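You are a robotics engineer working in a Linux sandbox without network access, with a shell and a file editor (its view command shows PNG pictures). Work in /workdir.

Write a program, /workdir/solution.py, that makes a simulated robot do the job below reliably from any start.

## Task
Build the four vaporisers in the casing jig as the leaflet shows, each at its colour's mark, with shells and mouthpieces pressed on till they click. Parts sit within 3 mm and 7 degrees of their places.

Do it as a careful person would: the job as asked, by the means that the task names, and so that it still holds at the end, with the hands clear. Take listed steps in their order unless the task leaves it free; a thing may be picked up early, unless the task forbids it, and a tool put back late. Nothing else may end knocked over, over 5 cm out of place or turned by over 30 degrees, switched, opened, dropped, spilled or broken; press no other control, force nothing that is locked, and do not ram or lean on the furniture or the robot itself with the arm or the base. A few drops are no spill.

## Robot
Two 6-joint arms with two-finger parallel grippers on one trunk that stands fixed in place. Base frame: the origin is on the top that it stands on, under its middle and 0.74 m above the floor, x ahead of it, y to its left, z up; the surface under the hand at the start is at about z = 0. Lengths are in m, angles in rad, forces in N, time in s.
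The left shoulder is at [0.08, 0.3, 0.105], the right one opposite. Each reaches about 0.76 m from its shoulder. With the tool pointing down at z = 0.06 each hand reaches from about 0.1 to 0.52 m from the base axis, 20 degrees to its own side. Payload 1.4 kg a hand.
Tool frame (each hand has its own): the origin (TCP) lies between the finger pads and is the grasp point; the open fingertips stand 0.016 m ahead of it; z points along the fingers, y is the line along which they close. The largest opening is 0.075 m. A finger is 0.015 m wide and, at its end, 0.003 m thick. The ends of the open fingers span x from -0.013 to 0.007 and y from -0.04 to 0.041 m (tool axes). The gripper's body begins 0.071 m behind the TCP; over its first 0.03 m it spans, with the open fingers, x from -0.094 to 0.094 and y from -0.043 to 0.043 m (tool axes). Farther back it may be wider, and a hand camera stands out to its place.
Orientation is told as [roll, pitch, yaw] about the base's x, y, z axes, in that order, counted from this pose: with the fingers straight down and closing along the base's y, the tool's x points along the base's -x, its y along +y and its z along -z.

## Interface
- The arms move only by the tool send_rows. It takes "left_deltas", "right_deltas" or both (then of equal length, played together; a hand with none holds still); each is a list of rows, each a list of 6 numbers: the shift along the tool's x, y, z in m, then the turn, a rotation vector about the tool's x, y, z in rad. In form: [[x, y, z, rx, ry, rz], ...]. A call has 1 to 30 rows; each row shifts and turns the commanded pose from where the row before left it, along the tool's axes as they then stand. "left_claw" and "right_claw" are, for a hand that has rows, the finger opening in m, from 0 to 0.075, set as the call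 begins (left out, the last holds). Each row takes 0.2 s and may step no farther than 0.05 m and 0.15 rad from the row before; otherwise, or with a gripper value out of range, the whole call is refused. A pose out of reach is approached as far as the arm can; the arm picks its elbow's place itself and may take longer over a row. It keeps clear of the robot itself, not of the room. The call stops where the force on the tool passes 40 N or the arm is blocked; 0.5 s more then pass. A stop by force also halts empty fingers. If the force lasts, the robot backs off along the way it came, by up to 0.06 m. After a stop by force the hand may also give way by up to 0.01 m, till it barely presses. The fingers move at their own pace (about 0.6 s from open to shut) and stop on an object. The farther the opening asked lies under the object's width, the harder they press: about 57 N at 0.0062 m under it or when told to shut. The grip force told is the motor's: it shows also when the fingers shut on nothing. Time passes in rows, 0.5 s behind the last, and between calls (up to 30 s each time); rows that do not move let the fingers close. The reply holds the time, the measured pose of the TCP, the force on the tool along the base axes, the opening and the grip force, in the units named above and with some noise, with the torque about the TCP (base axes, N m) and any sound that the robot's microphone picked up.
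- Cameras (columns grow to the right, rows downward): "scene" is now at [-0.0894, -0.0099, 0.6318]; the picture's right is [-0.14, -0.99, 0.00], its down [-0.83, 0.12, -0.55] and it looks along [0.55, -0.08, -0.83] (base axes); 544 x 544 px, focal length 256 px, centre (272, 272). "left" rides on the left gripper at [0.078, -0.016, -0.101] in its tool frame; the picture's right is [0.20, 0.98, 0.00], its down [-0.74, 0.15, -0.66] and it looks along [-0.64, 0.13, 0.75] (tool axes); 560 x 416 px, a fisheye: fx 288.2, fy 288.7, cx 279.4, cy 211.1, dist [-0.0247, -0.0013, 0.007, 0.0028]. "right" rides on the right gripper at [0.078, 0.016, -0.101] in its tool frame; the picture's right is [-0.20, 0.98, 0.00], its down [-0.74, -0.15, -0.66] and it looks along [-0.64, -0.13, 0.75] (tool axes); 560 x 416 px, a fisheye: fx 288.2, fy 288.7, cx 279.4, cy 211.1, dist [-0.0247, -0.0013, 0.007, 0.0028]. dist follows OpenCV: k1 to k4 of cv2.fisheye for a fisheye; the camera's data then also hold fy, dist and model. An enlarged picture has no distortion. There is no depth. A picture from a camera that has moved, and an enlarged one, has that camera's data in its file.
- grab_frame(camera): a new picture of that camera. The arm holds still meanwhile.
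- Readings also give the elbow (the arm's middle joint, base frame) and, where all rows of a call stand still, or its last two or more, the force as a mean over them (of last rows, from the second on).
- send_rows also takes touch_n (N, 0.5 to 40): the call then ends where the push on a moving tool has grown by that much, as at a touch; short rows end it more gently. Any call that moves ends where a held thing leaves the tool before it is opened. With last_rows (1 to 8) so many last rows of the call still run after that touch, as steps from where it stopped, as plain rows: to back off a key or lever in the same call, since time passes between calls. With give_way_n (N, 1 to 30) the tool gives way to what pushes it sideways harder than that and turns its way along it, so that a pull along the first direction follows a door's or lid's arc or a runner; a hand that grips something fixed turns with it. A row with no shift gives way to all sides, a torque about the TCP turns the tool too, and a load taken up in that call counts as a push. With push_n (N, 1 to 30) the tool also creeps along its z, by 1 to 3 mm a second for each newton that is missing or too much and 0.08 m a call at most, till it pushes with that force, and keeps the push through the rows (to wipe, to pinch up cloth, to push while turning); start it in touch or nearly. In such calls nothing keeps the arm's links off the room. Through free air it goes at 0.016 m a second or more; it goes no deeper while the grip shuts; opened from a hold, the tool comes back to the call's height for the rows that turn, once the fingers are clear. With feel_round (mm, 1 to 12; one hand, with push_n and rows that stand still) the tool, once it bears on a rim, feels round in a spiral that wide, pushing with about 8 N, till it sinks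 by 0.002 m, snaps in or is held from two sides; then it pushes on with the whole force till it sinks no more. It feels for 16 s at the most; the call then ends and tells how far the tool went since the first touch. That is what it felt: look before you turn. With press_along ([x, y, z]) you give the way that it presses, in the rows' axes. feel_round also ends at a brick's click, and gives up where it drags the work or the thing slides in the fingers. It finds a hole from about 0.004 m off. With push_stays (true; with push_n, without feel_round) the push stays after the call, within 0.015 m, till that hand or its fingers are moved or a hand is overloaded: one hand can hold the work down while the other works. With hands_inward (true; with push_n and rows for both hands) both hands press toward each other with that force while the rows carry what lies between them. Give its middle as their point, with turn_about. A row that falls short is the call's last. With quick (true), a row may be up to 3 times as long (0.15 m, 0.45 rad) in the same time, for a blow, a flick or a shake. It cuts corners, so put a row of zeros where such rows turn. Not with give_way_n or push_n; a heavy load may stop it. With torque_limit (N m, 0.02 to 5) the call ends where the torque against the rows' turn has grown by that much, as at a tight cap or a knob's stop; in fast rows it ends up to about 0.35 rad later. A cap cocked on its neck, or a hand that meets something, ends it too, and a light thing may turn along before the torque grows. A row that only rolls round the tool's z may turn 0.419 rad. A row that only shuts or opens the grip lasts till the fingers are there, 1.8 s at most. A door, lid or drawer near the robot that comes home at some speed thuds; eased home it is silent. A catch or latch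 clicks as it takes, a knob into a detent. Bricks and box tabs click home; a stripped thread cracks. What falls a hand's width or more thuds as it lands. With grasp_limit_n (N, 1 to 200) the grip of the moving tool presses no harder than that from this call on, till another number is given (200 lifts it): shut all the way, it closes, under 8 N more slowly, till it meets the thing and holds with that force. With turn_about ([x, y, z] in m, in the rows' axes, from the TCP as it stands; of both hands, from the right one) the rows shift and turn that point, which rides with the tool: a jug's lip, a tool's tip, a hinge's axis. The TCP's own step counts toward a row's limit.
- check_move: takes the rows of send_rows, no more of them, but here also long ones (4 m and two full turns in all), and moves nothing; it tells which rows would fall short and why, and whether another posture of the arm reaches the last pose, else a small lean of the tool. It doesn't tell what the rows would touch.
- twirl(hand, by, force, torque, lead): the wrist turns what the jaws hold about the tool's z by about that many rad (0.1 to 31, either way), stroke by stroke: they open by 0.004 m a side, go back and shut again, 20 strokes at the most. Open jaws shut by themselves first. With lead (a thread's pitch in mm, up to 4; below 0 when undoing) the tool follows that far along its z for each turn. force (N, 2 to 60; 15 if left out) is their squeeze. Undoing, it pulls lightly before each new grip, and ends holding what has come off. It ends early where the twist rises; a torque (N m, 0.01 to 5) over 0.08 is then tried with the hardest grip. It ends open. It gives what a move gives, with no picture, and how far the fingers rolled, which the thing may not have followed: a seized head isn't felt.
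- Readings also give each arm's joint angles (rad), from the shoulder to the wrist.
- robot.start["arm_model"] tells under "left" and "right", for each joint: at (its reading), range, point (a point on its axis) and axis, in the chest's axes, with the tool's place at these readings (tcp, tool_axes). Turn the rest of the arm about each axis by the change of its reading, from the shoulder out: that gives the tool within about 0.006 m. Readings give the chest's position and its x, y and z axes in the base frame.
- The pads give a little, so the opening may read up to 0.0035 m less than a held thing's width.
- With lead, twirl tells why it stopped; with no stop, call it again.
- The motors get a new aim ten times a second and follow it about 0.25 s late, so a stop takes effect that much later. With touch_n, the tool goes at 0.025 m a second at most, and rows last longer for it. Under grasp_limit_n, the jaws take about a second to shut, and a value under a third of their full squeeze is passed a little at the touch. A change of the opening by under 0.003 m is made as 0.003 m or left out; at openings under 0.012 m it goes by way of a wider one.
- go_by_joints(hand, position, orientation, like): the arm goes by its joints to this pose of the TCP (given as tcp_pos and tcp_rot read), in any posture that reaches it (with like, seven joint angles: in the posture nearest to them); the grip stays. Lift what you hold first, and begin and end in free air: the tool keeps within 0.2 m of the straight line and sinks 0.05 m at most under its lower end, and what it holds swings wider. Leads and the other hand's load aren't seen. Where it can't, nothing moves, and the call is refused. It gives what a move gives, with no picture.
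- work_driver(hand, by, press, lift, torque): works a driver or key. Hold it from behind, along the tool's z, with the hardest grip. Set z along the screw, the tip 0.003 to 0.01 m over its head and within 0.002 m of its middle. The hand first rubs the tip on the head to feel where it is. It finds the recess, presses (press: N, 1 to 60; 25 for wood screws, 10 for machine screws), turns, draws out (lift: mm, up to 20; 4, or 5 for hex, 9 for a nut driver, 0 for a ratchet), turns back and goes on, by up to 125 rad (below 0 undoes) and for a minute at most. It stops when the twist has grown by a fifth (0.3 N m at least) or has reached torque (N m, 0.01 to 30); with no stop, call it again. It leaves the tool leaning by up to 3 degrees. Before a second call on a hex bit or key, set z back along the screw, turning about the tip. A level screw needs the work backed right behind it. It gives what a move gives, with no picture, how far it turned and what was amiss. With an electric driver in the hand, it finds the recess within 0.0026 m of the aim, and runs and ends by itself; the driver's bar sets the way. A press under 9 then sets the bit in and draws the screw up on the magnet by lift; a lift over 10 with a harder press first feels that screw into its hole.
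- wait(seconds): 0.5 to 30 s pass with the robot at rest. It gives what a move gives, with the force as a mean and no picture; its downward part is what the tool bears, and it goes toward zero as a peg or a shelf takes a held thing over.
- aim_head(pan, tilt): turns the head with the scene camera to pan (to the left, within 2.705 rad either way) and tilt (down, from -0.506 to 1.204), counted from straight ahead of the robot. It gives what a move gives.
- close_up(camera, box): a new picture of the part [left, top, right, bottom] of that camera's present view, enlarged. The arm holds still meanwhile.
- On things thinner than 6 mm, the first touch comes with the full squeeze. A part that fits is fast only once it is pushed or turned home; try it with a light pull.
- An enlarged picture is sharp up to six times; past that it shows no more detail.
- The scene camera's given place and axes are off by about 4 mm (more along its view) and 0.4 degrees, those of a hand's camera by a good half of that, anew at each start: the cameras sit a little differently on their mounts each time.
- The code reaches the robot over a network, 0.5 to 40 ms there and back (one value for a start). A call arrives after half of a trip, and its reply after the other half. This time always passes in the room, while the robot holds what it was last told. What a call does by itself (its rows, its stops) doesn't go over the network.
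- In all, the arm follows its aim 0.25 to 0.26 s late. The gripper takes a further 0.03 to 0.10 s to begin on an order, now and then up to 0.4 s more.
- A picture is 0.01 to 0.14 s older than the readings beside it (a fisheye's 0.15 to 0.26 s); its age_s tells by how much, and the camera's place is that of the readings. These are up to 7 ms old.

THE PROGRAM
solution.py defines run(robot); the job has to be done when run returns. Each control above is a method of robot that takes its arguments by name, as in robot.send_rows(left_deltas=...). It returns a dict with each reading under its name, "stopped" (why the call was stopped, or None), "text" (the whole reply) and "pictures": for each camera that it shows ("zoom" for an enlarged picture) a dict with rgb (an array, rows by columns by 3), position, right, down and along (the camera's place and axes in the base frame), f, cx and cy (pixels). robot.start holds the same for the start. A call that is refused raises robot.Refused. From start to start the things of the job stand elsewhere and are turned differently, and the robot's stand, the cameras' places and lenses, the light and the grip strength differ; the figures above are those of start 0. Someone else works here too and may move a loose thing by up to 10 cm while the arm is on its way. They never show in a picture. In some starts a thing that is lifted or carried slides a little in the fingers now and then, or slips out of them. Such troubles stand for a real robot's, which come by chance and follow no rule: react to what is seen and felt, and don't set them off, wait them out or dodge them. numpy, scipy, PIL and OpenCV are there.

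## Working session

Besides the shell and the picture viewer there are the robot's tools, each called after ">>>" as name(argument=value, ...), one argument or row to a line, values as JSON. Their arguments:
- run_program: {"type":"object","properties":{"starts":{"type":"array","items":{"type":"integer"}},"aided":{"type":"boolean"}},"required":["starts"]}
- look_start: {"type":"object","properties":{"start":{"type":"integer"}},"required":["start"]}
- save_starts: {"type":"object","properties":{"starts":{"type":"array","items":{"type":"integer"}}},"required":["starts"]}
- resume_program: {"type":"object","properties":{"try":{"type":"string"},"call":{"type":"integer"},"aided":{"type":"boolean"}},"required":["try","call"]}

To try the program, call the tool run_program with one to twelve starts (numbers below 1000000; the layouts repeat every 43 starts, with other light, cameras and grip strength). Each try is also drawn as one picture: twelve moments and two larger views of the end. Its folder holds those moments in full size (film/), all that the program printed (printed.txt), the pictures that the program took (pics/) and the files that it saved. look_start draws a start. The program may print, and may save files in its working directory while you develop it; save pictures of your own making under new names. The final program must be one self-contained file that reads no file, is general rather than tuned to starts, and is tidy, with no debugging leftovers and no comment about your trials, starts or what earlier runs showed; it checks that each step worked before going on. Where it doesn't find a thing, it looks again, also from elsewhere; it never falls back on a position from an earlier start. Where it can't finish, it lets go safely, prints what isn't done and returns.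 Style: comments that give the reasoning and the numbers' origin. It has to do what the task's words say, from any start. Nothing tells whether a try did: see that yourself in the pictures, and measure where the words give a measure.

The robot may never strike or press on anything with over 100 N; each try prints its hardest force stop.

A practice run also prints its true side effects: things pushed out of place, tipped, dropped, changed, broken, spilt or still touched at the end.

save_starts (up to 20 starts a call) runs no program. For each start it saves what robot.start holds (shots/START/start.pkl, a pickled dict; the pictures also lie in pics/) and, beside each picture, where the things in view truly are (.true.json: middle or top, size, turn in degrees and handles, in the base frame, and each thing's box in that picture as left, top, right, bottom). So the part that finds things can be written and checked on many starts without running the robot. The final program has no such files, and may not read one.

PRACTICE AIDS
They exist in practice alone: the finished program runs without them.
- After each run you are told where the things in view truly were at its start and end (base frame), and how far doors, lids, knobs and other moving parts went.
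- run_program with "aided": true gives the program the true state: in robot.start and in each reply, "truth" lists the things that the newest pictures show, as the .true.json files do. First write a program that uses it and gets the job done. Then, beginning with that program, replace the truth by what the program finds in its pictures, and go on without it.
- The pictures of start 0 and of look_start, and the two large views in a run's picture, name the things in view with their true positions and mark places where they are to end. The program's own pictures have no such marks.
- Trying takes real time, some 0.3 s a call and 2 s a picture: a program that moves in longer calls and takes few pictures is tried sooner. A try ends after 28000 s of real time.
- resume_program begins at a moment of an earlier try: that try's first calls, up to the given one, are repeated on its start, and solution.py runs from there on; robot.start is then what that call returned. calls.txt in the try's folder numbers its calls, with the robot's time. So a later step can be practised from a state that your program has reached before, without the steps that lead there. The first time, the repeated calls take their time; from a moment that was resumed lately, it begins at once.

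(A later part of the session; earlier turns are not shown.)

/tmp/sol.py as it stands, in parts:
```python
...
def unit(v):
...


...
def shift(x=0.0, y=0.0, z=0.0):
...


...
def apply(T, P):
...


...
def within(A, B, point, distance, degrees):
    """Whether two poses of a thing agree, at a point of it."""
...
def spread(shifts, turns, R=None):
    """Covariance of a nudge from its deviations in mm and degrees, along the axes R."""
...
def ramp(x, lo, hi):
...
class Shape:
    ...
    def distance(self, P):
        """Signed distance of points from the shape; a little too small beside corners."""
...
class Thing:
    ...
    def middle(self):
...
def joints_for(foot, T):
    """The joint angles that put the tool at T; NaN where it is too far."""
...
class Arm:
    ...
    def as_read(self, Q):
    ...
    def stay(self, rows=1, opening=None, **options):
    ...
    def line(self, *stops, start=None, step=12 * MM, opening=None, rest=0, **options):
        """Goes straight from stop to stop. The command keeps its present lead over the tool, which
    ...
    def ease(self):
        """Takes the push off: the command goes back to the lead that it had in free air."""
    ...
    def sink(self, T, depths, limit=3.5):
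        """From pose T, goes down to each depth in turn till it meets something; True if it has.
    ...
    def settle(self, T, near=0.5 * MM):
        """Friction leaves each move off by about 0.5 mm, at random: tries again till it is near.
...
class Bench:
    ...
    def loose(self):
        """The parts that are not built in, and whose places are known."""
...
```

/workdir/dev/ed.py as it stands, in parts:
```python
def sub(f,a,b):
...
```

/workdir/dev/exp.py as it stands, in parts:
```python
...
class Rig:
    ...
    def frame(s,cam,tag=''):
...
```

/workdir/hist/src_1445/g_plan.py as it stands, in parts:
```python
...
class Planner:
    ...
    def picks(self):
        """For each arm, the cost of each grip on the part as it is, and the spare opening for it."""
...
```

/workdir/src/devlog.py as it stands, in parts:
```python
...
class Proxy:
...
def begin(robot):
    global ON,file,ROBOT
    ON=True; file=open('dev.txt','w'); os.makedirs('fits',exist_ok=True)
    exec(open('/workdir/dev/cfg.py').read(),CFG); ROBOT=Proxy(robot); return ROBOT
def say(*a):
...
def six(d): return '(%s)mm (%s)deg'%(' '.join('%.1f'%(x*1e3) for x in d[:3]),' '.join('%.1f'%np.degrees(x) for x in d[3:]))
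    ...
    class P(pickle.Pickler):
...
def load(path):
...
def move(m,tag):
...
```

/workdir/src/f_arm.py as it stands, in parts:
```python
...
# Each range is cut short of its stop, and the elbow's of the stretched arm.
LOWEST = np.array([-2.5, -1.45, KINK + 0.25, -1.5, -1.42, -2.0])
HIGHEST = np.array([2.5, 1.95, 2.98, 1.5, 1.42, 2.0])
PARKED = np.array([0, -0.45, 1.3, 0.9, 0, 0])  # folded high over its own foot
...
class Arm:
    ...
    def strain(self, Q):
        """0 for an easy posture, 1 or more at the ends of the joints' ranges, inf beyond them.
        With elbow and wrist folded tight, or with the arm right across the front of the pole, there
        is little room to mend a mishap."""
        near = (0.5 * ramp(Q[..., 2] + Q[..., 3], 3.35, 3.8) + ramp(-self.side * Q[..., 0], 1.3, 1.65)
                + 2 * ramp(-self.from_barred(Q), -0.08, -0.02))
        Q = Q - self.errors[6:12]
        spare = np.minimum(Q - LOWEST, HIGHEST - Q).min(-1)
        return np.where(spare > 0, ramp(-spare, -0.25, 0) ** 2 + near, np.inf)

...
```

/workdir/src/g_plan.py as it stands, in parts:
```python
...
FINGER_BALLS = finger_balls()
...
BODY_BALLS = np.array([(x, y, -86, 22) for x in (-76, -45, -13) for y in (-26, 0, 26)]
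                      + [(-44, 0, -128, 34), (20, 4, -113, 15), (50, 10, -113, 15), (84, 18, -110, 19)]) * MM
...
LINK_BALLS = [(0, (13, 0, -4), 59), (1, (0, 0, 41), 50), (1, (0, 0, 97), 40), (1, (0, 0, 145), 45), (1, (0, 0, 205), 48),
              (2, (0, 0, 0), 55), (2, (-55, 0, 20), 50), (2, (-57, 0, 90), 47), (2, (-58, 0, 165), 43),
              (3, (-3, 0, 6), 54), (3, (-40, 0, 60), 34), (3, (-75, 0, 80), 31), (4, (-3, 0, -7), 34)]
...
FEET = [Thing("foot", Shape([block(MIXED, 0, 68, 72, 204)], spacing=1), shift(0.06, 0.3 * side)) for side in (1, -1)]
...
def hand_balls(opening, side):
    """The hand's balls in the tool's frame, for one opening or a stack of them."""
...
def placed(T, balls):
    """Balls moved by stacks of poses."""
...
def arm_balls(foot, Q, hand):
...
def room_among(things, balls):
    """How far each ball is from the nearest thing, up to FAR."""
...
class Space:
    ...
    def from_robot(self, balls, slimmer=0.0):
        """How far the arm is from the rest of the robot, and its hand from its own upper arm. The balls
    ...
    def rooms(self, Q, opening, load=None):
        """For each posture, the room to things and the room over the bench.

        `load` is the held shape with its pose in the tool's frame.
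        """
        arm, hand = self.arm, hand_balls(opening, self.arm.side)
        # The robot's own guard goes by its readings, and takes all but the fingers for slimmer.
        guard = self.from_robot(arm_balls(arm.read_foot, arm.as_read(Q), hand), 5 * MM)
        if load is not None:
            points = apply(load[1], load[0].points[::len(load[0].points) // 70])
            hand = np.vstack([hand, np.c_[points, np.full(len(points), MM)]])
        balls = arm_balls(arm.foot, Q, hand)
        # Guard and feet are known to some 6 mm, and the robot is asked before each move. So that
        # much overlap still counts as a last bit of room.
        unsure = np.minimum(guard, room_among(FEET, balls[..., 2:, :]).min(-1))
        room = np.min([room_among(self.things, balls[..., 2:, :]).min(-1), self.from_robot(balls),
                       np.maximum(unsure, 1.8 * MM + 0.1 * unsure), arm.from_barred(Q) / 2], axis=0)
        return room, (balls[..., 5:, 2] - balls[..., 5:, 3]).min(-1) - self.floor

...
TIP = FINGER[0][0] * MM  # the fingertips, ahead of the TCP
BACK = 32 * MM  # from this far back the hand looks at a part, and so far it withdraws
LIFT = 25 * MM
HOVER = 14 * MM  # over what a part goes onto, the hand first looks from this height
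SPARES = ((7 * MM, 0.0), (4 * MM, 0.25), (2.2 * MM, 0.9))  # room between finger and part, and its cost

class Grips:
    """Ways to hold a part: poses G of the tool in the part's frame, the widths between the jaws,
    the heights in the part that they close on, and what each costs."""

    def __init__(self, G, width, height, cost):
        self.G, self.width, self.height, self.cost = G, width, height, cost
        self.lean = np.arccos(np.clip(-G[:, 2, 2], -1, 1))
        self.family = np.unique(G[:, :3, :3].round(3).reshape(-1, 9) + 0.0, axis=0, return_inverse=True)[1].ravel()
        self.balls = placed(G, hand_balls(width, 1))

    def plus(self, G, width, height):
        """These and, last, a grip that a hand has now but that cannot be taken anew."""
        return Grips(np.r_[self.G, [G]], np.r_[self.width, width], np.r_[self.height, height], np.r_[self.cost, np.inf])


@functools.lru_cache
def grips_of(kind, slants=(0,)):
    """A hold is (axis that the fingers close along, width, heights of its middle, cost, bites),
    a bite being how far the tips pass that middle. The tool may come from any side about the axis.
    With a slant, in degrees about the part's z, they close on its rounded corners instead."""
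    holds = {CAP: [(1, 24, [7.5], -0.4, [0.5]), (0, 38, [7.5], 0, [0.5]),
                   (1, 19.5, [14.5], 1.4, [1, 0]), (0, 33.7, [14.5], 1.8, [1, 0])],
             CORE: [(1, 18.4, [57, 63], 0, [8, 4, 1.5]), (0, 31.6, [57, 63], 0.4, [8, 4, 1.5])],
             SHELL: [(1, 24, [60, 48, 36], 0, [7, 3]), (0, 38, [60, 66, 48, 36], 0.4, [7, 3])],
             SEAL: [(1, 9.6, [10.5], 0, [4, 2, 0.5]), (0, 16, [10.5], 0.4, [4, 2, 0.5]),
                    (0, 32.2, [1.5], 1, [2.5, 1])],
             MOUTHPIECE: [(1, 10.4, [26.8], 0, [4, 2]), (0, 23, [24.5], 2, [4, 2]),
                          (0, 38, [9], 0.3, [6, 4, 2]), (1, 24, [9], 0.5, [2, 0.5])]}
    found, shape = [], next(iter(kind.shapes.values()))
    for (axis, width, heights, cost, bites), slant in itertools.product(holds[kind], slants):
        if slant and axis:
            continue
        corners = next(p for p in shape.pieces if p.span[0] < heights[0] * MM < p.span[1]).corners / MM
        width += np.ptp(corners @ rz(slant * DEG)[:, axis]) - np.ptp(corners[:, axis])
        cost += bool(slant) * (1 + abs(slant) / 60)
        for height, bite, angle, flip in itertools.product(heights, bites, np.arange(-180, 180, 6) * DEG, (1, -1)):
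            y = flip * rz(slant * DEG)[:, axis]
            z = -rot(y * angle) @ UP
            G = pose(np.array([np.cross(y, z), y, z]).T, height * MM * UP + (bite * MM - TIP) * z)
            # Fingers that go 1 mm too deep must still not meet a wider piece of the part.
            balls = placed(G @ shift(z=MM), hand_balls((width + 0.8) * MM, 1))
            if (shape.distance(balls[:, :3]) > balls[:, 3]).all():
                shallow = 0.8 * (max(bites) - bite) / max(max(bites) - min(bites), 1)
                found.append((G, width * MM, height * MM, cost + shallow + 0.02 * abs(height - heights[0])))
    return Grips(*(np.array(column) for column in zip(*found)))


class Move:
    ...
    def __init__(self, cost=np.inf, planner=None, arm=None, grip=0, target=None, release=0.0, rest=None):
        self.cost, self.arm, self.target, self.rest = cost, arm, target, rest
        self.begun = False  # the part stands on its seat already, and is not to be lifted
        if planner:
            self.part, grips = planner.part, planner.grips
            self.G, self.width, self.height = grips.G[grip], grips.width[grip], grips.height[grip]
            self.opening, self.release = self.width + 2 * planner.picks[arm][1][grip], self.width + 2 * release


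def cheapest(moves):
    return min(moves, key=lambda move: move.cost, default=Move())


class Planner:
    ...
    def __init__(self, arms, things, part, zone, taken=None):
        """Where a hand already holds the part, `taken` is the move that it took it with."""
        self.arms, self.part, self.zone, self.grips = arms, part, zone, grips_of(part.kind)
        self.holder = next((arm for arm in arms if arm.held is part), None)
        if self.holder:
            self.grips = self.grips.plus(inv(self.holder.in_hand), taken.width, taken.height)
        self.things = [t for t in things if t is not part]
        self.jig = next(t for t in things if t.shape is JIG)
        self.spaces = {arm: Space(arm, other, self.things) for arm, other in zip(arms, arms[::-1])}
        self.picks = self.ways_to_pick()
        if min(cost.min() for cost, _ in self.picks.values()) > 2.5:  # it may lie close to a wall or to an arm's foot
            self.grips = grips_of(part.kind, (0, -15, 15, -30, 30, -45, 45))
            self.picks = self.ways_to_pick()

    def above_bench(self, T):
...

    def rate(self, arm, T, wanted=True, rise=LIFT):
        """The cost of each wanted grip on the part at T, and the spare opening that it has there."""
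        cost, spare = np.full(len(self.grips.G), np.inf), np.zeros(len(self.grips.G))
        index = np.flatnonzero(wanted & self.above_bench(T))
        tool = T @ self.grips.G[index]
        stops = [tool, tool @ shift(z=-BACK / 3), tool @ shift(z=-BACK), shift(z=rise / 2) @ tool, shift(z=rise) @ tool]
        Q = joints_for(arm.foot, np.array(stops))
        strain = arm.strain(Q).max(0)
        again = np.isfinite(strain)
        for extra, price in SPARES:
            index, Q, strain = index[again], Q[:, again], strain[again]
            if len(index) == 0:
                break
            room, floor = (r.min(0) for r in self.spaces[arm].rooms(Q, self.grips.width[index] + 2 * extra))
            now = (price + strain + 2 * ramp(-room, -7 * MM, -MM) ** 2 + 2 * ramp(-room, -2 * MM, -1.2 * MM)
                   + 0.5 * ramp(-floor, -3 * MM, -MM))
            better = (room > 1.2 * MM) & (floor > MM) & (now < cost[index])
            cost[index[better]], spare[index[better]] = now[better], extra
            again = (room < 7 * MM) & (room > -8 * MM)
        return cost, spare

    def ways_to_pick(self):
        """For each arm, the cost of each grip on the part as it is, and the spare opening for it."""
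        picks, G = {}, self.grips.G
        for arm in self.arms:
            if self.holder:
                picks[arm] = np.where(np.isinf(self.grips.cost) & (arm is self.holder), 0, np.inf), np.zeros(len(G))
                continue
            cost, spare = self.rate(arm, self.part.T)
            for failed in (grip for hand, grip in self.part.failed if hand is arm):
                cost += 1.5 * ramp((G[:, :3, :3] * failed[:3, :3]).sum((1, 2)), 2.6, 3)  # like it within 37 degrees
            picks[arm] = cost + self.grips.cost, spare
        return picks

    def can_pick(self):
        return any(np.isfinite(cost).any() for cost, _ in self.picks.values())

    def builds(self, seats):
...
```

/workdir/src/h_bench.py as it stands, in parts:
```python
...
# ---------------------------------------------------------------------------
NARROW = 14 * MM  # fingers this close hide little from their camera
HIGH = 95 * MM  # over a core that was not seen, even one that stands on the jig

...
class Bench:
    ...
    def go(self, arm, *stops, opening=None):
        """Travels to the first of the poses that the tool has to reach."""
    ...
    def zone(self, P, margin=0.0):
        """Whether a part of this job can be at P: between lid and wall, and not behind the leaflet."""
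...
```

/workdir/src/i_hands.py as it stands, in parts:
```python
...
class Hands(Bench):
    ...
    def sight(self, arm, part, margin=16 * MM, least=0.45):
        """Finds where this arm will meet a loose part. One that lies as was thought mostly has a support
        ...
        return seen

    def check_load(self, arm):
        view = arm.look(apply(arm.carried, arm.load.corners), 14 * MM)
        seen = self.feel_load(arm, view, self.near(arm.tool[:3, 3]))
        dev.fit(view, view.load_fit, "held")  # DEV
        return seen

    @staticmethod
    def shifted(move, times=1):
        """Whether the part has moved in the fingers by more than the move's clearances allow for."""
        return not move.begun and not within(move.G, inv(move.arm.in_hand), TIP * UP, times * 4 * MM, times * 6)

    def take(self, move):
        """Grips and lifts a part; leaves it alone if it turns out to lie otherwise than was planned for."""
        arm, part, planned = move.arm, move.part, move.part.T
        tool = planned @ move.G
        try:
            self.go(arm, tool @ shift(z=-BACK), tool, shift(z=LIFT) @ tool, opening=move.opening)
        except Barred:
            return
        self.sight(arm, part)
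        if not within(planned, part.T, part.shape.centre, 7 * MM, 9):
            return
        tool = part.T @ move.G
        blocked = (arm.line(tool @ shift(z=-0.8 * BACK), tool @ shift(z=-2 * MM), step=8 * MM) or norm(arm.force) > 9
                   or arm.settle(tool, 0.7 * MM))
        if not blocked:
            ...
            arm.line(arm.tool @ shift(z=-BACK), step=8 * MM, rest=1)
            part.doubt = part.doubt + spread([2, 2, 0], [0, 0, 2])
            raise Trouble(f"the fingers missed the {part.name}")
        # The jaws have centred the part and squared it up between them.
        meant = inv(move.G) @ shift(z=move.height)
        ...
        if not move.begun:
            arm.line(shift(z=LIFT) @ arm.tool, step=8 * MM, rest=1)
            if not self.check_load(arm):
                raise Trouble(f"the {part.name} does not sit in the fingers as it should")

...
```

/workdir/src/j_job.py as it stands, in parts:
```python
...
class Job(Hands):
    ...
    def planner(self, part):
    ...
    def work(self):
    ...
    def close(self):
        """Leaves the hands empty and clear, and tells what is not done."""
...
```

```bash
cd /workdir; export OMP_NUM_THREADS=1 OPENBLAS_NUM_THREADS=1; cat dev/ed.py; cat > /tmp/e.py <<'E'
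import sys; sys.path[:0]=['/workdir/dev']
from ed import *
sub('g_plan.py','''        guard = self.from_robot(arm_balls(arm.read_foot, arm.as_read(Q), hand), 5 * MM)
''','''        as_read = arm_balls(arm.read_foot, arm.as_read(Q), hand)
        fingers = as_read[..., len(LINK_BALLS):-len(BODY_BALLS), :]
        guard = np.minimum(self.from_robot(as_read, 5 * MM), room_among(FEET, fingers).min(-1) - 2 * MM)
''')
sub('g_plan.py','''def cheapest(moves):''','''class Tow:
    """Drawing a part along `way` over the bench, with the shut fingers on it at pose G in its frame."""

    LENGTH, DEPTH = 50 * MM, 7 * MM  # so deep the tips may go into a hollow

    def __init__(self, cost, part, arm, G, way):
        self.cost, self.part, self.arm, self.G, self.way = cost, part, arm, G, way

    @classmethod
    def stops(cls, tool, way):
        low, back = shift(z=-cls.DEPTH) @ tool, shift(z=-BACK)
        return [tool @ back, tool, low, shift(*way / 2) @ low, shift(*way) @ low, shift(*way) @ tool @ back]


def cheapest(moves):''')
open('/workdir/src/g_plan.py','a').write('''
    def ways_out(self):
        """The ways along which the part can be drawn to where it is easy to grip, and what that grip costs."""
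        part, ways = self.part, []
        points = apply(part.T, part.shape.points[::4])
        for angle in np.arange(0, 360, 30) * DEG:
            way = Tow.LENGTH * rz(angle)[:, 0]
            swept = points + np.linspace(0, 1, 6)[:, None, None] * way
            room = room_among(self.things + FEET, np.dstack([swept, np.zeros(swept.shape[:2])])).min(1)
            if self.zone(part.middle + way, 20 * MM) and room[1:].min() > min(room[0], 4 * MM):
                ways.append((min((self.rate(arm, shift(*way) @ part.T)[0] + self.grips.cost).min() for arm in self.arms), way))
        return sorted(ways, key=lambda way: way[0])[:3]

    def tow(self, rng, count=4000):
        """The best way to draw the part into the open. Shut fingers need little room, and may come from any side."""
        part, shut, tows = self.part, hand_balls(0.0, 1)[:2 * len(FINGER_BALLS)], []
        z = -unit(rng.normal(size=(count, 3)) * [0.4, 0.4, 0] + UP)
        x = unit(np.cross(z, rng.normal(size=(count, 3))))
        tips = apply(part.T, part.shape.centre + rng.uniform(-0.15, 0.15, (count, 3)) * (part.shape.high - part.shape.low))
        tips[:, 2] = apply(part.T, part.shape.corners)[:, 2].max()
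        tools = np.zeros((count, 4, 4)) + np.eye(4)
        tools[:, :3] = np.stack([x, np.cross(z, x), z, tips - TIP * z], -1)
        ways = self.ways_out()
        for arm in self.arms:
            T = tools[arm.strain(joints_for(arm.foot, tools)) < 2][:300]
            for _ in range(4 if len(T) else 0):  # up or down till the fingers just touch it
                balls = placed(inv(part.T) @ T, shut).reshape(-1, 4)
                T[:, 2, 3] -= (part.shape.distance(balls[:, :3]) - balls[:, 3]).reshape(len(T), -1).min(1)
            for after, way in ways:
                Q = joints_for(arm.foot, np.array(Tow.stops(T, way)))
                strain = arm.strain(Q).max(0, initial=0)
                able = np.flatnonzero(np.isfinite(strain))
                if len(able):
                    room = self.spaces[arm].rooms(Q[:, able], NARROW)[0].min(0)
                    cost = np.where(room > 2 * MM, self.REGRIP + after + strain[able] + 4 * ramp(-room, -14 * MM, 0), np.inf)
                    tows.append(Tow(cost.min(), part, arm, inv(part.T) @ T[able[cost.argmin()]], way))
        return cheapest(tows)
''')
sub('g_plan.py','''HOVER = 14''','''NARROW = 14 * MM  # fingers this close hide little from their camera
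HOVER = 14''')
sub('h_bench.py','''NARROW = 14 * MM  # fingers this close hide little from their camera
''','')
sub('i_hands.py','''    @staticmethod
    def let_go(move):''','''    def drag(self, tow):
        """Draws a part that cannot be gripped into the open, and sees where it has got to."""
        arm, part, planned = tow.arm, tow.part, tow.part.T
        try:
            self.go(arm, *tow.stops(planned @ tow.G, tow.way), opening=NARROW)
        except Barred:
            return
        self.sight(arm, part)
        if not within(planned, part.T, part.shape.centre, 7 * MM, 9):
            return
        over = shift(z=2 * MM) @ part.T @ tow.G
        if not (arm.line(over, step=8 * MM, opening=0.0, rest=1) or arm.settle(over, 1.5 * MM)):
            met = arm.sink(over, np.arange(2 * MM, tow.DEPTH + 3 * MM, 1.5 * MM), 2.5)
            dev.say("   tow", met, dev.six(gap(over, arm.tool)), arm.force)  # DEV
            arm.line(shift(*tow.way) @ arm.tool, step=4 * MM, rest=1)
            dev.say("   towed", dev.six(gap(over, arm.tool)), arm.force)  # DEV
        arm.ease()
        part.T, part.doubt = shift(*(arm.tool - over)[:2, 3]) @ part.T, spread([4, 4, 0.7], [1, 1, 10])
        arm.line(arm.tool @ shift(z=-BACK - tow.DEPTH), step=8 * MM, rest=1)
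        self.sight(arm, part, 25 * MM, 0.6)

    @staticmethod
    def let_go(move):''')
E
python3 /tmp/e.py; cat > /tmp/t.py <<'E'
import sys,time; sys.path[:0]=['/workdir/src','/workdir/dev']
import devlog as dev
from j_job import *
for ck,name,k in (('022_start11/ck0145.pkl','blue end cap',0),('021_start6/ck1158.pkl','top seal',3)):
    job=dev.load('/workdir/runs/'+ck)[0]
    for a in job.arms: a.barred=np.zeros((0,6))
    part=[p for p in job.parts if p.name==name][k]; t=time.time(); P=job.planner(part)
    print(part.middle,[P.picks[a][0].min() for a in job.arms],time.time()-t); t=time.time()
    print([(round(c,1),(w*1e3).round()) for c,w in P.ways_out()],time.time()-t); t=time.time()
    T=P.tow(job.rng); print(T.cost,time.time()-t)
    if np.isfinite(T.cost):
        Q=joints_for(T.arm.foot,np.array(T.stops(part.T@T.G,T.way))); print(T.arm.hand,T.way,Q.round(2),P.spaces[T.arm].rooms(Q,NARROW),T.G@shift(z=TIP))
E
python3 /tmp/t.py
```

```text
def sub(f,a,b):
    f=f if '/' in f else '/workdir/src/'+f+'.py'
    s=open(f).read(); assert s.count(a)==1,(f,a[:80],s.count(a)); open(f,'w').write(s.replace(a,b))
def cut(f,a,b,new):
    """replace from the start of a up to (not including) b"""
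    f=f if '/' in f else '/workdir/src/'+f+'.py'
    s=open(f).read(); assert s.count(a)==1,(f,a[:80],s.count(a)); i=s.index(a); j=s.index(b,i+1) if b else len(s); open(f,'w').write(s[:i]+new+s[j:])
[-0.    0.21  0.01] [np.float64(3.5202223810189226), np.float64(7.306170537835117)] 1.697171688079834Traceback (most recent call last):
  File "/tmp/e.py", line 3, in <module>
    sub('g_plan.py','''        guard = self.from_robot(arm_balls(arm.read_foot, arm.as_read(Q), hand), 5 * MM)
    ~~~^^^^^^^^^^^^^^^^^^^^^^^^^^^^^^^^^^^^^^^^^^^^^^^^^^^^^^^^^^^^^^^^^^^^^^^^^^^^^^^^^^^^^^^^^^^^^^^^^^^^^^^
    ''','''        as_read = arm_balls(arm.read_foot, arm.as_read(Q), hand)
    ^^^^^^^^^^^^^^^^^^^^^^^^^^^^^^^^^^^^^^^^^^^^^^^^^^^^^^^^^^^^^^^^^^^^^^^
            fingers = as_read[..., len(LINK_BALLS):-len(BODY_BALLS), :]
            ^^^^^^^^^^^^^^^^^^^^^^^^^^^^^^^^^^^^^^^^^^^^^^^^^^^^^^^^^^^
            guard = np.minimum(self.from_robot(as_read, 5 * MM), room_among(FEET, fingers).min(-1) - 2 * MM)
            ^^^^^^^^^^^^^^^^^^^^^^^^^^^^^^^^^^^^^^^^^^^^^^^^^^^^^^^^^^^^^^^^^^^^^^^^^^^^^^^^^^^^^^^^^^^^^^^^
    ''')
    ^^^^
  File "/workdir/dev/ed.py", line 3, in sub
    s=open(f).read(); assert s.count(a)==1,(f,a[:80],s.count(a)); open(f,'w').write(s.replace(a,b))
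      ~~~~^^^
FileNotFoundError: [Errno 2] No such file or directory: '/workdir/src/g_plan.py.py'
Traceback (most recent call last):
  File "/tmp/t.py", line 9, in <module>
    print([(round(c,1),(w*1e3).round()) for c,w in P.ways_out()],time.time()-t); t=time.time()
                                                   ^^^^^^^^^^
AttributeError: 'Planner' object has no attribute 'ways_out'
```

```bash
cd /workdir; export OMP_NUM_THREADS=1 OPENBLAS_NUM_THREADS=1; sed -i "s/sub('\([a-z]_[a-z]*\)\.py'/sub('\1'/" /tmp/e.py; python3 /tmp/e.py && python3 /tmp/t.py
```

```text
[-0.    0.21  0.01] [np.float64(3.5202223810189226), np.float64(inf)] 1.7504284381866455
[(np.float64(0.7), array([-43., -25.,   0.])), (np.float64(0.7), array([-50.,   0.,   0.])), (np.float64(0.8), array([-43.,  25.,   0.]))] 6.3620994091033936
inf 8.851214408874512
[-0.   -0.19  0.01] [np.float64(4.572581696046505), np.float64(6.928369723873084)] 2.4669482707977295
[(np.float64(0.9), array([ 0., 50.,  0.])), (np.float64(0.9), array([25., 43.,  0.])), (np.float64(1.0), array([-25.,  43.,   0.]))] 8.747184038162231
5.301910610765072 11.885655164718628
left [0.03 0.04 0.  ] [[-1.74  0.65  1.2   1.03  0.11  1.42]
 [-1.75  0.7   1.25  0.94  0.11  1.41]
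 [-1.75  0.7   1.27  0.92  0.11  1.41]
 [-1.73  0.61  1.43  0.86  0.12  1.43]
 [-1.71  0.52  1.57  0.81  0.12  1.45]
 [-1.7   0.46  1.51  0.93  0.12  1.46]] (array([0.01, 0.01, 0.01, 0.01, 0.02, 0.03]), array([0.04, 0.01, 0.01, 0.01, 0.01, 0.04])) [[ 0.99  0.03 -0.13  0.  ]
 [-0.   -0.98 -0.22 -0.  ]
 [-0.14  0.22 -0.97  0.01]
 [ 0.    0.    0.    1.  ]]
```

```bash
cd /workdir; export OMP_NUM_THREADS=1 OPENBLAS_NUM_THREADS=1; cat > /tmp/t2.py <<'E'
import sys,time; sys.path[:0]=['/workdir/src','/workdir/dev']
import devlog as dev
from j_job import *
job=dev.load('/workdir/runs/022_start11/ck0145.pkl')[0]
for a in job.arms: a.barred=np.zeros((0,6))
part=[p for p in job.parts if p.name=='blue end cap'][0]; part.T[:2,3]=(0.001,0.212); P=job.planner(part); rng=job.rng; count=12000
shut=hand_balls(0.0, 1)[:2 * len(FINGER_BALLS)]
z = -unit(rng.normal(size=(count, 3)) * [0.5, 0.5, 0] + UP)
x = unit(np.cross(z, rng.normal(size=(count, 3))))
tips = apply(part.T, part.shape.centre + rng.uniform(-0.35, 0.35, (count, 3)) * (part.shape.high - part.shape.low))
tips[:, 2] = apply(part.T, part.shape.corners)[:, 2].max()
tools = np.zeros((count, 4, 4)) + np.eye(4)
tools[:, :3] = np.stack([x, np.cross(z, x), z, tips - TIP * z], -1)
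for arm in job.arms:
    ok=arm.strain(joints_for(arm.foot, tools)) < 2; T=tools[ok][:1500]; print(arm.hand,ok.sum())
    Q=joints_for(arm.foot,T); S=P.spaces[arm]; hand=hand_balls(0.0,arm.side)
    B=arm_balls(arm.foot,Q,hand); R=arm_balls(arm.read_foot,arm.as_read(Q),hand)
    m=np.array([room_among(FEET,B[:,2:]).min(1),S.from_robot(B),S.from_robot(R,5*MM),room_among(FEET,R[:,len(LINK_BALLS):-len(BODY_BALLS)]).min(1)-2*MM]).T
    print([(k,(m.min(1)>k*MM).sum()) for k in (0,2,4,6,8,10)])
    for i in np.argsort(-m.min(1))[:8]: print(Q[i].round(2),(m[i]*1e3).round(),'tip',(apply(inv(part.T)@T[i],TIP*UP)*1e3).round(),'z',T[i,:3,2].round(2))
E
python3 /tmp/t2.py
```

```text
left 5982
[(0, np.int64(9)), (2, np.int64(3)), (4, np.int64(2)), (6, np.int64(0)), (8, np.int64(0)), (10, np.int64(0))]
[-2.46  0.39  2.17  1.36 -0.36 -0.72] [31. 32.  8.  5.] tip [-7.  8. 17.] z [ 0.74  0.15 -0.66]
[-2.27  0.33  2.16  1.33 -0.26 -0.63] [30. 32.  8.  4.] tip [-10.   6.  17.] z [ 0.6   0.31 -0.74]
[-2.27  0.33  2.16  1.4  -0.32 -1.13] [27. 34.  9.  2.] tip [-10.   6.  17.] z [ 0.67  0.3  -0.68]
[-2.3   0.21  2.25  1.26 -0.19 -0.38] [28. 28.  3.  2.] tip [-2.  8. 17.] z [ 0.51  0.27 -0.82]
[-2.19  0.27  2.22  1.29 -0.12 -0.35] [27. 23.  1.  1.] tip [ 3.  8. 17.] z [ 0.44  0.42 -0.79]
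[-2.42  0.06  2.33  1.26 -0.36 -0.94] [29. 29.  3.  1.] tip [-1.  7. 17.] z [ 0.58  0.05 -0.81]
[-2.41 -0.18  2.43  1.12 -0.29 -0.45] [28. 11.  5.  0.] tip [-8.  8. 17.] z [ 0.36 -0.06 -0.93]
[-2.17  0.33  2.19  1.3   0.02  0.19] [25. 18.  1.  0.] tip [ 1.  8. 17.] z [ 0.35  0.53 -0.77]
right 2829
[(0, np.int64(12)), (2, np.int64(2)), (4, np.int64(0)), (6, np.int64(0)), (8, np.int64(0)), (10, np.int64(0))]
[ 1.73  0.68  1.3   0.8  -0.06 -1.41] [14.  8.  7.  3.] tip [-1.  3. 17.] z [-0.1   0.33 -0.94]
[ 1.74  0.65  1.35  0.75 -0.05 -1.26] [13.  5.  9.  2.] tip [-6.  3. 17.] z [-0.1   0.36 -0.93]
[ 1.72  0.83  0.99  1.18 -0.13 -1.82] [12.  3.  4.  2.] tip [-7.  8. 17.] z [-0.14  0.11 -0.98]
[ 1.63  0.45  1.8   0.14 -0.29 -0.64] [ 8. 14. 15.  1.] tip [-11.   8.  17.] z [-0.31  0.63 -0.71]
[ 1.72  0.84  0.97  1.19 -0.12 -1.74] [13.  1.  4.  2.] tip [-10.   7.  17.] z [-0.13  0.1  -0.99]
[1.74 0.78 1.11 0.86 0.17 0.07] [15.  1.  2.  3.] tip [-8.  7. 17.] z [ 0.12  0.39 -0.91]
[ 1.74  0.68  1.33  0.64  0.   -0.94] [11.  7.  5.  1.] tip [10.  7. 17.] z [-0.06  0.46 -0.89]
[ 1.73  0.69  1.27  0.72  0.11 -0.24] [10.  7. 13.  1.] tip [-7.  3. 17.] z [ 0.05  0.45 -0.89]
```

```bash
cd /workdir; export OMP_NUM_THREADS=1 OPENBLAS_NUM_THREADS=1; cat > dev/exp_tow.py <<'E'
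from j_job import *
def run(job):
    for a in job.arms: a.barred=np.zeros((0,6))
    todo=[p for p in job.loose() if p.kind is SEAL][:4]+[p for p in job.loose() if p.kind is MOUTHPIECE][:1]
    for part in todo:
        try:
            before=part.T.copy(); tow=job.planner(part).tow(job.rng,600)
            if not np.isfinite(tow.cost): print(part.name,'none'); continue
            job.drag(tow)
            print(part.name,(before[:2,3]*1e3).round(),'way',(before[:3,:3].T@tow.way*1e3).round(),'z',tow.G[:3,2].round(2),'moved',dev.own(before,part.T))
        except Trouble as t: print(t)
E
cat > dev/cfg.py <<'E'
LIMIT=1500
DROPS={}
RESUME='022_start11/ck0145.pkl'
EXPERIMENT='exp_tow'
E
```

```text
(no output)
```

>>> resume_program(
  try="022_start11",
  call=145,
)

```text
start 11: the program ran to its end; ended at 415 s after 67 calls; force stops 0; side effects: none; picture: runs/025_start11/film.png
truly, at the start (base frame, m): red end cap middle [0.153, 0.065, 0.009], turned -164.0 degrees; padded core middle [0.31, 0.252, 0.04], turned -91.0 degrees; top seal middle [0.097, 0.062, 0.007], turned 79.0 degrees; yellow end cap middle [0.432, -0.008, 0.009], turned 30.0 degrees; padded core middle [0.378, -0.279, 0.04], turned -88.0 degrees; top seal middle [0.286, -0.407, 0.007], turned -67.0 degrees; blue end cap middle [0.001, 0.212, 0.009], turned -103.0 degrees; padded core middle [0.104, -0.149, 0.04], turned -117.0 degrees; top seal middle [0.133, 0.002, 0.007], turned -163.0 degrees; purple end cap middle [0.182, -0.085, 0.009], turned 51.0 degrees; padded core middle [0.18, -0.233, 0.04], turned 6.0 degrees; top seal middle [0.114, -0.05, 0.007], turned 136.0 degrees; red shell middle [0.395, 0.18, 0.012], turned -26.0 degrees; red mouthpiece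 middle [0.435, -0.221, 0.01], turned 114.0 degrees; yellow shell middle [0.199, 0.195, 0.012], turned -5.0 degrees; yellow mouthpiece middle [0.327, -0.211, 0.01], turned 55.0 degrees
truly, at the end (base frame, m): red end cap middle [0.253, 0.083, 0.015], turned 90.0 degrees; padded core middle [0.31, 0.252, 0.04], turned -91.0 degrees; top seal middle [0.097, 0.062, 0.007], turned 79.0 degrees; yellow end cap middle [0.253, 0.021, 0.015], turned 90.0 degrees; padded core middle [0.378, -0.279, 0.04], turned -88.0 degrees; top seal middle [0.286, -0.407, 0.007], turned -67.0 degrees; blue end cap middle [0.001, 0.212, 0.009], turned -103.0 degrees; padded core middle [0.104, -0.149, 0.04], turned -117.0 degrees; top seal middle [0.139, -0.003, 0.007], turned -161.0 degrees; purple end cap middle [0.253, -0.103, 0.015], turned 90.0 degrees; padded core middle [0.18, -0.233, 0.04], turned 6.0 degrees; top seal middle [0.114, -0.05, 0.007], turned 137.0 degrees; red shell middle [0.395, 0.18, 0.012], turned -26.0 degrees; red mouthpiece middle [0.434, -0.221, 0.01], turned 116.0 degrees; yellow shell middle [0.199, 0.195, 0.012], turned -5.0 degrees; yellow mouthpiece middle [0.327, -0.211, 0.01], turned 55.0 degrees
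top seal [130.  -1.] way [ 48. -15.  -0.] z [-0.12 -0.58 -0.81] moved (3.2 -8.4 0.7)mm (-0.6 0.9 1.1)deg
top seal [ 279. -411.] way [-18. -47.  -0.] z [-0.3   0.04 -0.95] moved (-1.0 -0.8 0.4)mm (0.5 0.1 1.8)deg
top seal [110. -52.] way [-36. -35.  -0.] z [ 0.12  0.63 -0.77] moved (0.2 1.3 0.2)mm (1.0 -0.4 1.2)deg
top seal [94. 60.] way [  9. -49.  -0.] z [-0.37  0.35 -0.86] moved (0.2 0.9 0.4)mm (0.9 0.4 -0.2)deg
red mouthpiece [ 416. -231.] way [46.  7. 18.] z [-0.59 -0.72  0.36] moved (-2.9 -0.8 0.5)mm (-0.5 2.5 -1.2)deg
```

```bash
cd /workdir; grep -E "tow|sink|!|TROUBLE" runs/025_start11/dev.txt | cut -c1-160 | head -50
```

```text
 331   27       sink 2.0 (1.0 -0.4 -0.5)mm (-0.3 0.0 -0.0)deg [-0.1  2.9  4.8]
 331   27    tow True (1.0 -0.4 -0.5)mm (-0.3 0.0 -0.0)deg [-0.1  2.9  4.8]
 334   29    towed (51.4 -1.0 -2.4)mm (-0.1 0.0 0.3)deg [0.1 0.6 0.4]
 350   49       sink 2.0 (0.1 -0.7 -1.4)mm (-0.1 0.1 -0.4)deg [ 0.  -0.9  4.6]
 350   49    tow True (0.1 -0.7 -1.4)mm (-0.1 0.1 -0.4)deg [ 0.  -0.9  4.6]
 353   52    towed (48.8 -1.8 -3.5)mm (-0.5 0.7 -0.2)deg [-1.4  0.2 -0.2]
 374   86       sink 2.0 (-0.7 -0.1 -2.1)mm (-0.4 -0.1 -0.2)deg [ 1.  -1.   2.7]
 374   86    tow True (-0.7 -0.1 -2.1)mm (-0.4 -0.1 -0.2)deg [ 1.  -1.   2.7]
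 377   90    towed (48.0 -0.5 -1.6)mm (-0.4 0.0 0.0)deg [-0.3 -0.1 -0.4]
 390  115       sink 2.0 (0.2 -0.6 -1.9)mm (-0.1 -0.2 0.1)deg [ 0.8 -0.3  2.8]
 390  115    tow True (0.2 -0.6 -1.9)mm (-0.1 -0.2 0.1)deg [ 0.8 -0.3  2.8]
 394  119    towed (48.9 -0.3 -2.8)mm (-0.1 -0.2 0.4)deg [-1.   0.3  0. ]
 404  135       sink 2.0 (0.6 -1.0 -0.6)mm (-0.2 -0.1 0.1)deg [-2.3  2.2  0.8]
 405  136       sink 3.5 (1.5 -1.3 -1.0)mm (-0.2 -0.1 0.1)deg [-1.3  1.7  0.5]
 406  137       sink 5.0 (2.6 -2.6 -2.0)mm (-0.6 -0.5 0.1)deg [ 1.   0.5 -0.4]
 407  138       sink 6.5 (2.0 -1.9 -4.0)mm (-0.5 -0.3 0.1)deg [-0.3  0.9 -0.7]
 408  139       sink 8.0 (1.9 -1.8 -5.9)mm (-0.4 -0.3 0.1)deg [ 0.1 -0.3  0.5]
 408  140       sink 9.5 (2.2 -2.0 -6.3)mm (-0.5 -0.3 0.1)deg [ 2.5 -1.9  1. ]
 408  140    tow False (2.2 -2.0 -6.3)mm (-0.5 -0.3 0.1)deg [ 2.5 -1.9  1. ]
 412  142    towed (0.7 47.7 -10.9)mm (0.0 -0.1 0.5)deg [ 1.7 -1.1  0.4]
```

```bash
cd /workdir; export OMP_NUM_THREADS=1 OPENBLAS_NUM_THREADS=1; cp -r src hist/src_tow; cp hist/src_1945/{g_plan,h_bench,i_hands}.py src/; cat > /tmp/e.py <<'E'
import sys; sys.path[:0]=['/workdir/dev']
from ed import *
sub('g_plan','''        guard = self.from_robot(arm_balls(arm.read_foot, arm.as_read(Q), hand), 5 * MM)
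''','''        as_read = arm_balls(arm.read_foot, arm.as_read(Q), hand)
        fingers = as_read[..., len(LINK_BALLS):-len(BODY_BALLS), :]
        guard = np.minimum(self.from_robot(as_read, 5 * MM), room_among(FEET, fingers).min(-1))
''')
sub('f_arm','''LOWEST = np.array([-2.5, -1.45, KINK + 0.25, -1.5, -1.42, -2.0])
HIGHEST = np.array([2.5, 1.95, 2.98, 1.5, 1.42, 2.0])''','''# They are the right arm's; the left one swings as far the other way.
LOWEST = np.array([-2.5, -1.45, KINK + 0.25, -1.5, -1.42, -2.0])
HIGHEST = np.array([2.95, 1.95, 2.98, 1.5, 1.42, 2.0])''')
sub('f_arm','''        Q = Q - self.errors[6:12]
''','''        Q = (Q - self.errors[6:12]) * [-self.side, 1, 1, 1, 1, 1]
''')
sub('g_plan','''def grips_of(kind, slants=(0,)):''','''def grips_of(kind, slants=(0,), offsets=(0,)):''')
sub('g_plan','''    With a slant, in degrees about the part's z, they close on its rounded corners instead."""''',
'''    With a slant, in degrees about the part's z, they close on its rounded corners instead; with an
    offset, in mm, beside its middle."""''')
sub('g_plan','''    for (axis, width, heights, cost, bites), slant in itertools.product(holds[kind], slants):
        if slant and axis:''','''    for (axis, width, heights, cost, bites), slant, offset in itertools.product(holds[kind], slants, offsets):
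        if slant and axis:''')
sub('g_plan','''        cost += bool(slant) * (1 + abs(slant) / 60)
''','''        cost += bool(slant) * (1 + abs(slant) / 60) + abs(offset) / 5
        beside = offset * MM * rz(slant * DEG)[:, 1 - axis]
''')
sub('g_plan','''height * MM * UP + (bite * MM - TIP) * z)''','''beside + height * MM * UP + (bite * MM - TIP) * z)''')
sub('g_plan','''        self.picks = self.ways_to_pick()
        if min(cost.min() for cost, _ in self.picks.values()) > 2.5:  # it may lie close to a wall or to an arm's foot
            self.grips = grips_of(part.kind, (0, -15, 15, -30, 30, -45, 45))
            self.picks = self.ways_to_pick()
''','''        self.cornered = False
        self.picks = self.ways_to_pick()
        # Close to a wall or to an arm's foot, worse grips will have to do.
        for cost, offsets in ((2.5, (0,)), (4, (0, -4, 4))):
            if self.cheapest_pick() > cost:
                self.grips, self.cornered = grips_of(part.kind, (0, -15, 15, -30, 30, -45, 45), offsets), True
                self.picks = self.ways_to_pick()
''')
sub('g_plan','''    def can_pick(self):
        return any(np.isfinite(cost).any() for cost, _ in self.picks.values())
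''','''    def cheapest_pick(self):
        return min(cost.min() for cost, _ in self.picks.values())

    def can_pick(self):
        return np.isfinite(self.cheapest_pick())
''')
sub('g_plan','''    def rate(self, arm, T, wanted=True, rise=LIFT):''','''    def rate(self, arm, T, wanted=True, rise=LIFT, cornered=False):''')
sub('g_plan','''        stops = [tool, tool @ shift(z=-BACK / 3), tool @ shift(z=-BACK), shift(z=rise / 2) @ tool, shift(z=rise) @ tool]
''','''        stops = [tool, tool @ shift(z=-BACK / 3), tool @ shift(z=-BACK), lifted(tool, rise / 2, cornered), lifted(tool, rise, cornered)]
''')
sub('g_plan','''            cost, spare = self.rate(arm, self.part.T)
''','''            cost, spare = self.rate(arm, self.part.T, cornered=self.cornered)
''')
sub('g_plan','''class Grips:
''','''def lifted(tool, by, cornered):
    """The tool raised with what it has gripped. Out of a corner it leaves by the way that it came, if that is steep."""
    return np.where(cornered & (tool[..., 2:3, 2:3] < -0.7), tool @ shift(z=-by), shift(z=by) @ tool)


class Grips:
''')
sub('g_plan','''            self.part, grips = planner.part, planner.grips
''','''            self.part, self.cornered, grips = planner.part, planner.cornered, planner.grips
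''')
sub('i_hands','''            self.go(arm, tool @ shift(z=-BACK), tool, shift(z=LIFT) @ tool, opening=move.opening)
''','''            if move.cornered:  # the robot's guard reckons with the opening as it is
                arm.stay(opening=move.opening)
            self.go(arm, tool @ shift(z=-BACK), tool, lifted(tool, LIFT, move.cornered), opening=move.opening)
''')
sub('i_hands','''            arm.line(shift(z=LIFT) @ arm.tool, step=8 * MM, rest=1)
            if not self.check_load(arm):''','''            arm.line(lifted(arm.tool, LIFT, move.cornered), step=8 * MM, rest=1)
            if not self.check_load(arm):''')
E
python3 /tmp/e.py; cat > /tmp/t.py <<'E'
import sys,time; sys.path[:0]=['/workdir/src','/workdir/dev']
import devlog as dev
from j_job import *
for ck,name,k,at in (('022_start11/ck0145.pkl','blue end cap',0,None),('022_start11/ck0145.pkl','blue end cap',0,(0.001,0.212)),('021_start6/ck1158.pkl','top seal',3,None)):
    job=dev.load('/workdir/runs/'+ck)[0]
    for a in job.arms: a.barred=np.zeros((0,6))
    part=[p for p in job.parts if p.name==name][k]; part.failed=[]
    if at: part.T[:2,3]=at
    t=time.time(); P=job.planner(part)
    print(part.middle*1e3,len(P.grips.G),time.time()-t)
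    for arm in job.arms:
        c,sp=P.picks[arm]
        for i in np.argsort(c)[:4]:
            if np.isinf(c[i]): break
            tool=part.T@P.grips.G[i]; Q=joints_for(arm.foot,np.array([tool,tool@shift(z=-BACK/3),tool@shift(z=-BACK)]))
            print(arm.hand,'%.1f own %.1f w%.1f h%.0f lean %.0f spare %.0f'%(c[i],P.grips.cost[i],P.grips.width[i]*1e3,P.grips.height[i]*1e3,P.grips.lean[i]/DEG,sp[i]*1e3),(apply(P.grips.G[i],TIP*UP)*1e3).round(),Q[0].round(2),P.spaces[arm].rooms(Q,P.grips.width[i]+2*sp[i])[0]*1e3)
E
python3 /tmp/t.py
```

```text
[ -3.28 209.1    8.74] 1264 1.279369592666626
left 3.3 own 1.5 w38.3 h8 lean 36 spare 7 [ 0. -0.  7.] [-2.52  0.24  2.3   1.19 -0.19  0.27] [ 5.45  9.6  20.74]
left 3.4 own 1.8 w36.4 h8 lean 36 spare 7 [ 0. -0.  7.] [-2.37  0.28  2.26  1.22 -0.13  0.18] [ 8.46 11.95 18.66]
left 4.0 own 1.5 w38.3 h8 lean 30 spare 7 [ 0. -0.  7.] [-2.5   0.12  2.35  1.15 -0.17  0.3 ] [ 2.51  8.08 17.47]
left 5.0 own 1.8 w36.4 h8 lean 30 spare 7 [ 0. -0.  7.] [-2.36  0.16  2.31  1.17 -0.12  0.2 ] [ 1.85  9.19 16.25]
[  0.99 212.     8.74] 1264 0.5859029293060303
left 3.7 own 1.8 w36.4 h8 lean 36 spare 7 [ 0. -0.  7.] [-2.37  0.26  2.28  1.21 -0.13  0.18] [ 4.65  7.36 15.71]
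left 4.8 own 1.5 w38.3 h8 lean 36 spare 7 [ 0. -0.  7.] [-2.52  0.22  2.33  1.18 -0.19  0.27] [ 1.92  5.87 16.97]
left 6.6 own 1.2 w38.9 h8 lean 36 spare 7 [ 0. -0.  7.] [-2.68  0.17  2.39  1.16 -0.25  0.35] [ 1.22  1.75 11.36]
[  -1.3  -194.6     6.94] 7776 5.727153301239014
left 4.5 own 2.1 w15.5 h10 lean 30 spare 7 [ 1. -1.  7.] [-1.79  0.7   1.28  0.82 -0.41 -0.89] [2.08 6.09 3.3 ]
left 4.6 own 2.6 w15.5 h10 lean 30 spare 7 [ 1. -1.  9.] [-1.79  0.7   1.28  0.83 -0.41 -0.89] [2.83 6.38 3.16]
left 4.7 own 0.4 w16.0 h10 lean 30 spare 4 [ 0. -2.  7.] [-1.72  0.58  1.52  0.51 -0.04 -0.09] [1.51 1.57 1.46]
left 4.9 own 3.0 w15.5 h10 lean 30 spare 7 [ 0. -0. 10.] [-1.79  0.7   1.28  0.83 -0.41 -0.89] [3.4  6.08 2.76]
right 5.6 own 1.3 w9.6 h10 lean 36 spare 7 [-3.  0.  9.] [ 2.61  0.2   2.34  1.16  0.27 -0.41] [ 1.48  3.01 13.78]
right 5.7 own 1.6 w9.6 h10 lean 36 spare 7 [-4.  0. 10.] [ 2.61  0.2   2.34  1.17  0.27 -0.41] [ 1.57  3.87 14.65]
right 6.0 own 1.3 w9.6 h10 lean 30 spare 7 [-3.  0.  9.] [ 2.58  0.09  2.39  1.12  0.24 -0.46] [ 1.34  1.87 11.1 ]
right 6.1 own 1.6 w9.6 h10 lean 30 spare 7 [-4.  0. 10.] [ 2.58  0.09  2.38  1.13  0.24 -0.46] [ 1.42  1.94 11.56]
```

```bash
cd /workdir; cat dev/exp_go.py; cat > dev/exp_fresh.py <<'E'
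from j_job import *
def run(job):
    for a in job.arms: a.barred=np.zeros((0,6))
    for p in job.parts: p.failed=[]
    for n in job.nests: n.troubles=0
    job.work(); job.close()
E
cat > dev/cfg.py <<'E'
LIMIT=330
DROPS={}
RESUME='022_start11/ck0145.pkl'
EXPERIMENT='exp_fresh'
E
```

```text
from j_job import *
def run(job,*_):
    job.work(); job.close()
```

>>> resume_program(
  try="022_start11",
  call=145,
)

```text
start 11: the program ran to its end; ended at 536 s after 138 calls; force stops 0; side effects: padded core is still touched; picture: runs/026_start11/film.png
truly, at the start (base frame, m): red end cap middle [0.153, 0.065, 0.009], turned -164.0 degrees; padded core middle [0.31, 0.252, 0.04], turned -91.0 degrees; top seal middle [0.097, 0.062, 0.007], turned 79.0 degrees; yellow end cap middle [0.432, -0.008, 0.009], turned 30.0 degrees; padded core middle [0.378, -0.279, 0.04], turned -88.0 degrees; top seal middle [0.286, -0.407, 0.007], turned -67.0 degrees; blue end cap middle [0.001, 0.212, 0.009], turned -103.0 degrees; padded core middle [0.104, -0.149, 0.04], turned -117.0 degrees; top seal middle [0.133, 0.002, 0.007], turned -163.0 degrees; purple end cap middle [0.182, -0.085, 0.009], turned 51.0 degrees; padded core middle [0.18, -0.233, 0.04], turned 6.0 degrees; top seal middle [0.114, -0.05, 0.007], turned 136.0 degrees; red shell middle [0.395, 0.18, 0.012], turned -26.0 degrees; red mouthpiece middle [0.435, -0.221, 0.01], turned 114.0 degrees; yellow shell middle [0.199, 0.195, 0.012], turned -5.0 degrees; yellow mouthpiece middle [0.327, -0.211, 0.01], turned 55.0 degrees
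truly, at the end (base frame, m): red end cap middle [0.253, 0.083, 0.015], turned 91.0 degrees; padded core middle [0.254, 0.084, 0.049], turned -89.0 degrees; top seal middle [0.097, 0.062, 0.007], turned 79.0 degrees; yellow end cap middle [0.253, 0.021, 0.015], turned 90.0 degrees; padded core middle [0.253, 0.019, 0.078], turned -90.0 degrees; blue end cap middle [0.253, -0.041, 0.015], turned -90.0 degrees; padded core middle [0.104, -0.149, 0.04], turned -117.0 degrees; top seal middle [0.133, 0.002, 0.007], turned -163.0 degrees; purple end cap middle [0.253, -0.103, 0.015], turned 90.0 degrees; padded core middle [0.18, -0.233, 0.04], turned 6.0 degrees; top seal middle [0.114, -0.05, 0.007], turned 136.0 degrees; red shell middle [0.395, 0.18, 0.012], turned -26.0 degrees; red mouthpiece middle [0.435, -0.221, 0.01], turned 114.0 degrees; yellow shell middle [0.199, 0.195, 0.012], turned -5.0 degrees; yellow mouthpiece middle [0.327, -0.211, 0.01], turned 55.0 degrees; blue shell middle [0.303, 0.161, 0.012], turned 27.0 degrees
Looking again: the blue end cap does not sit in the fingers as it should.
Looking again: no free way for the left arm.
over time
```

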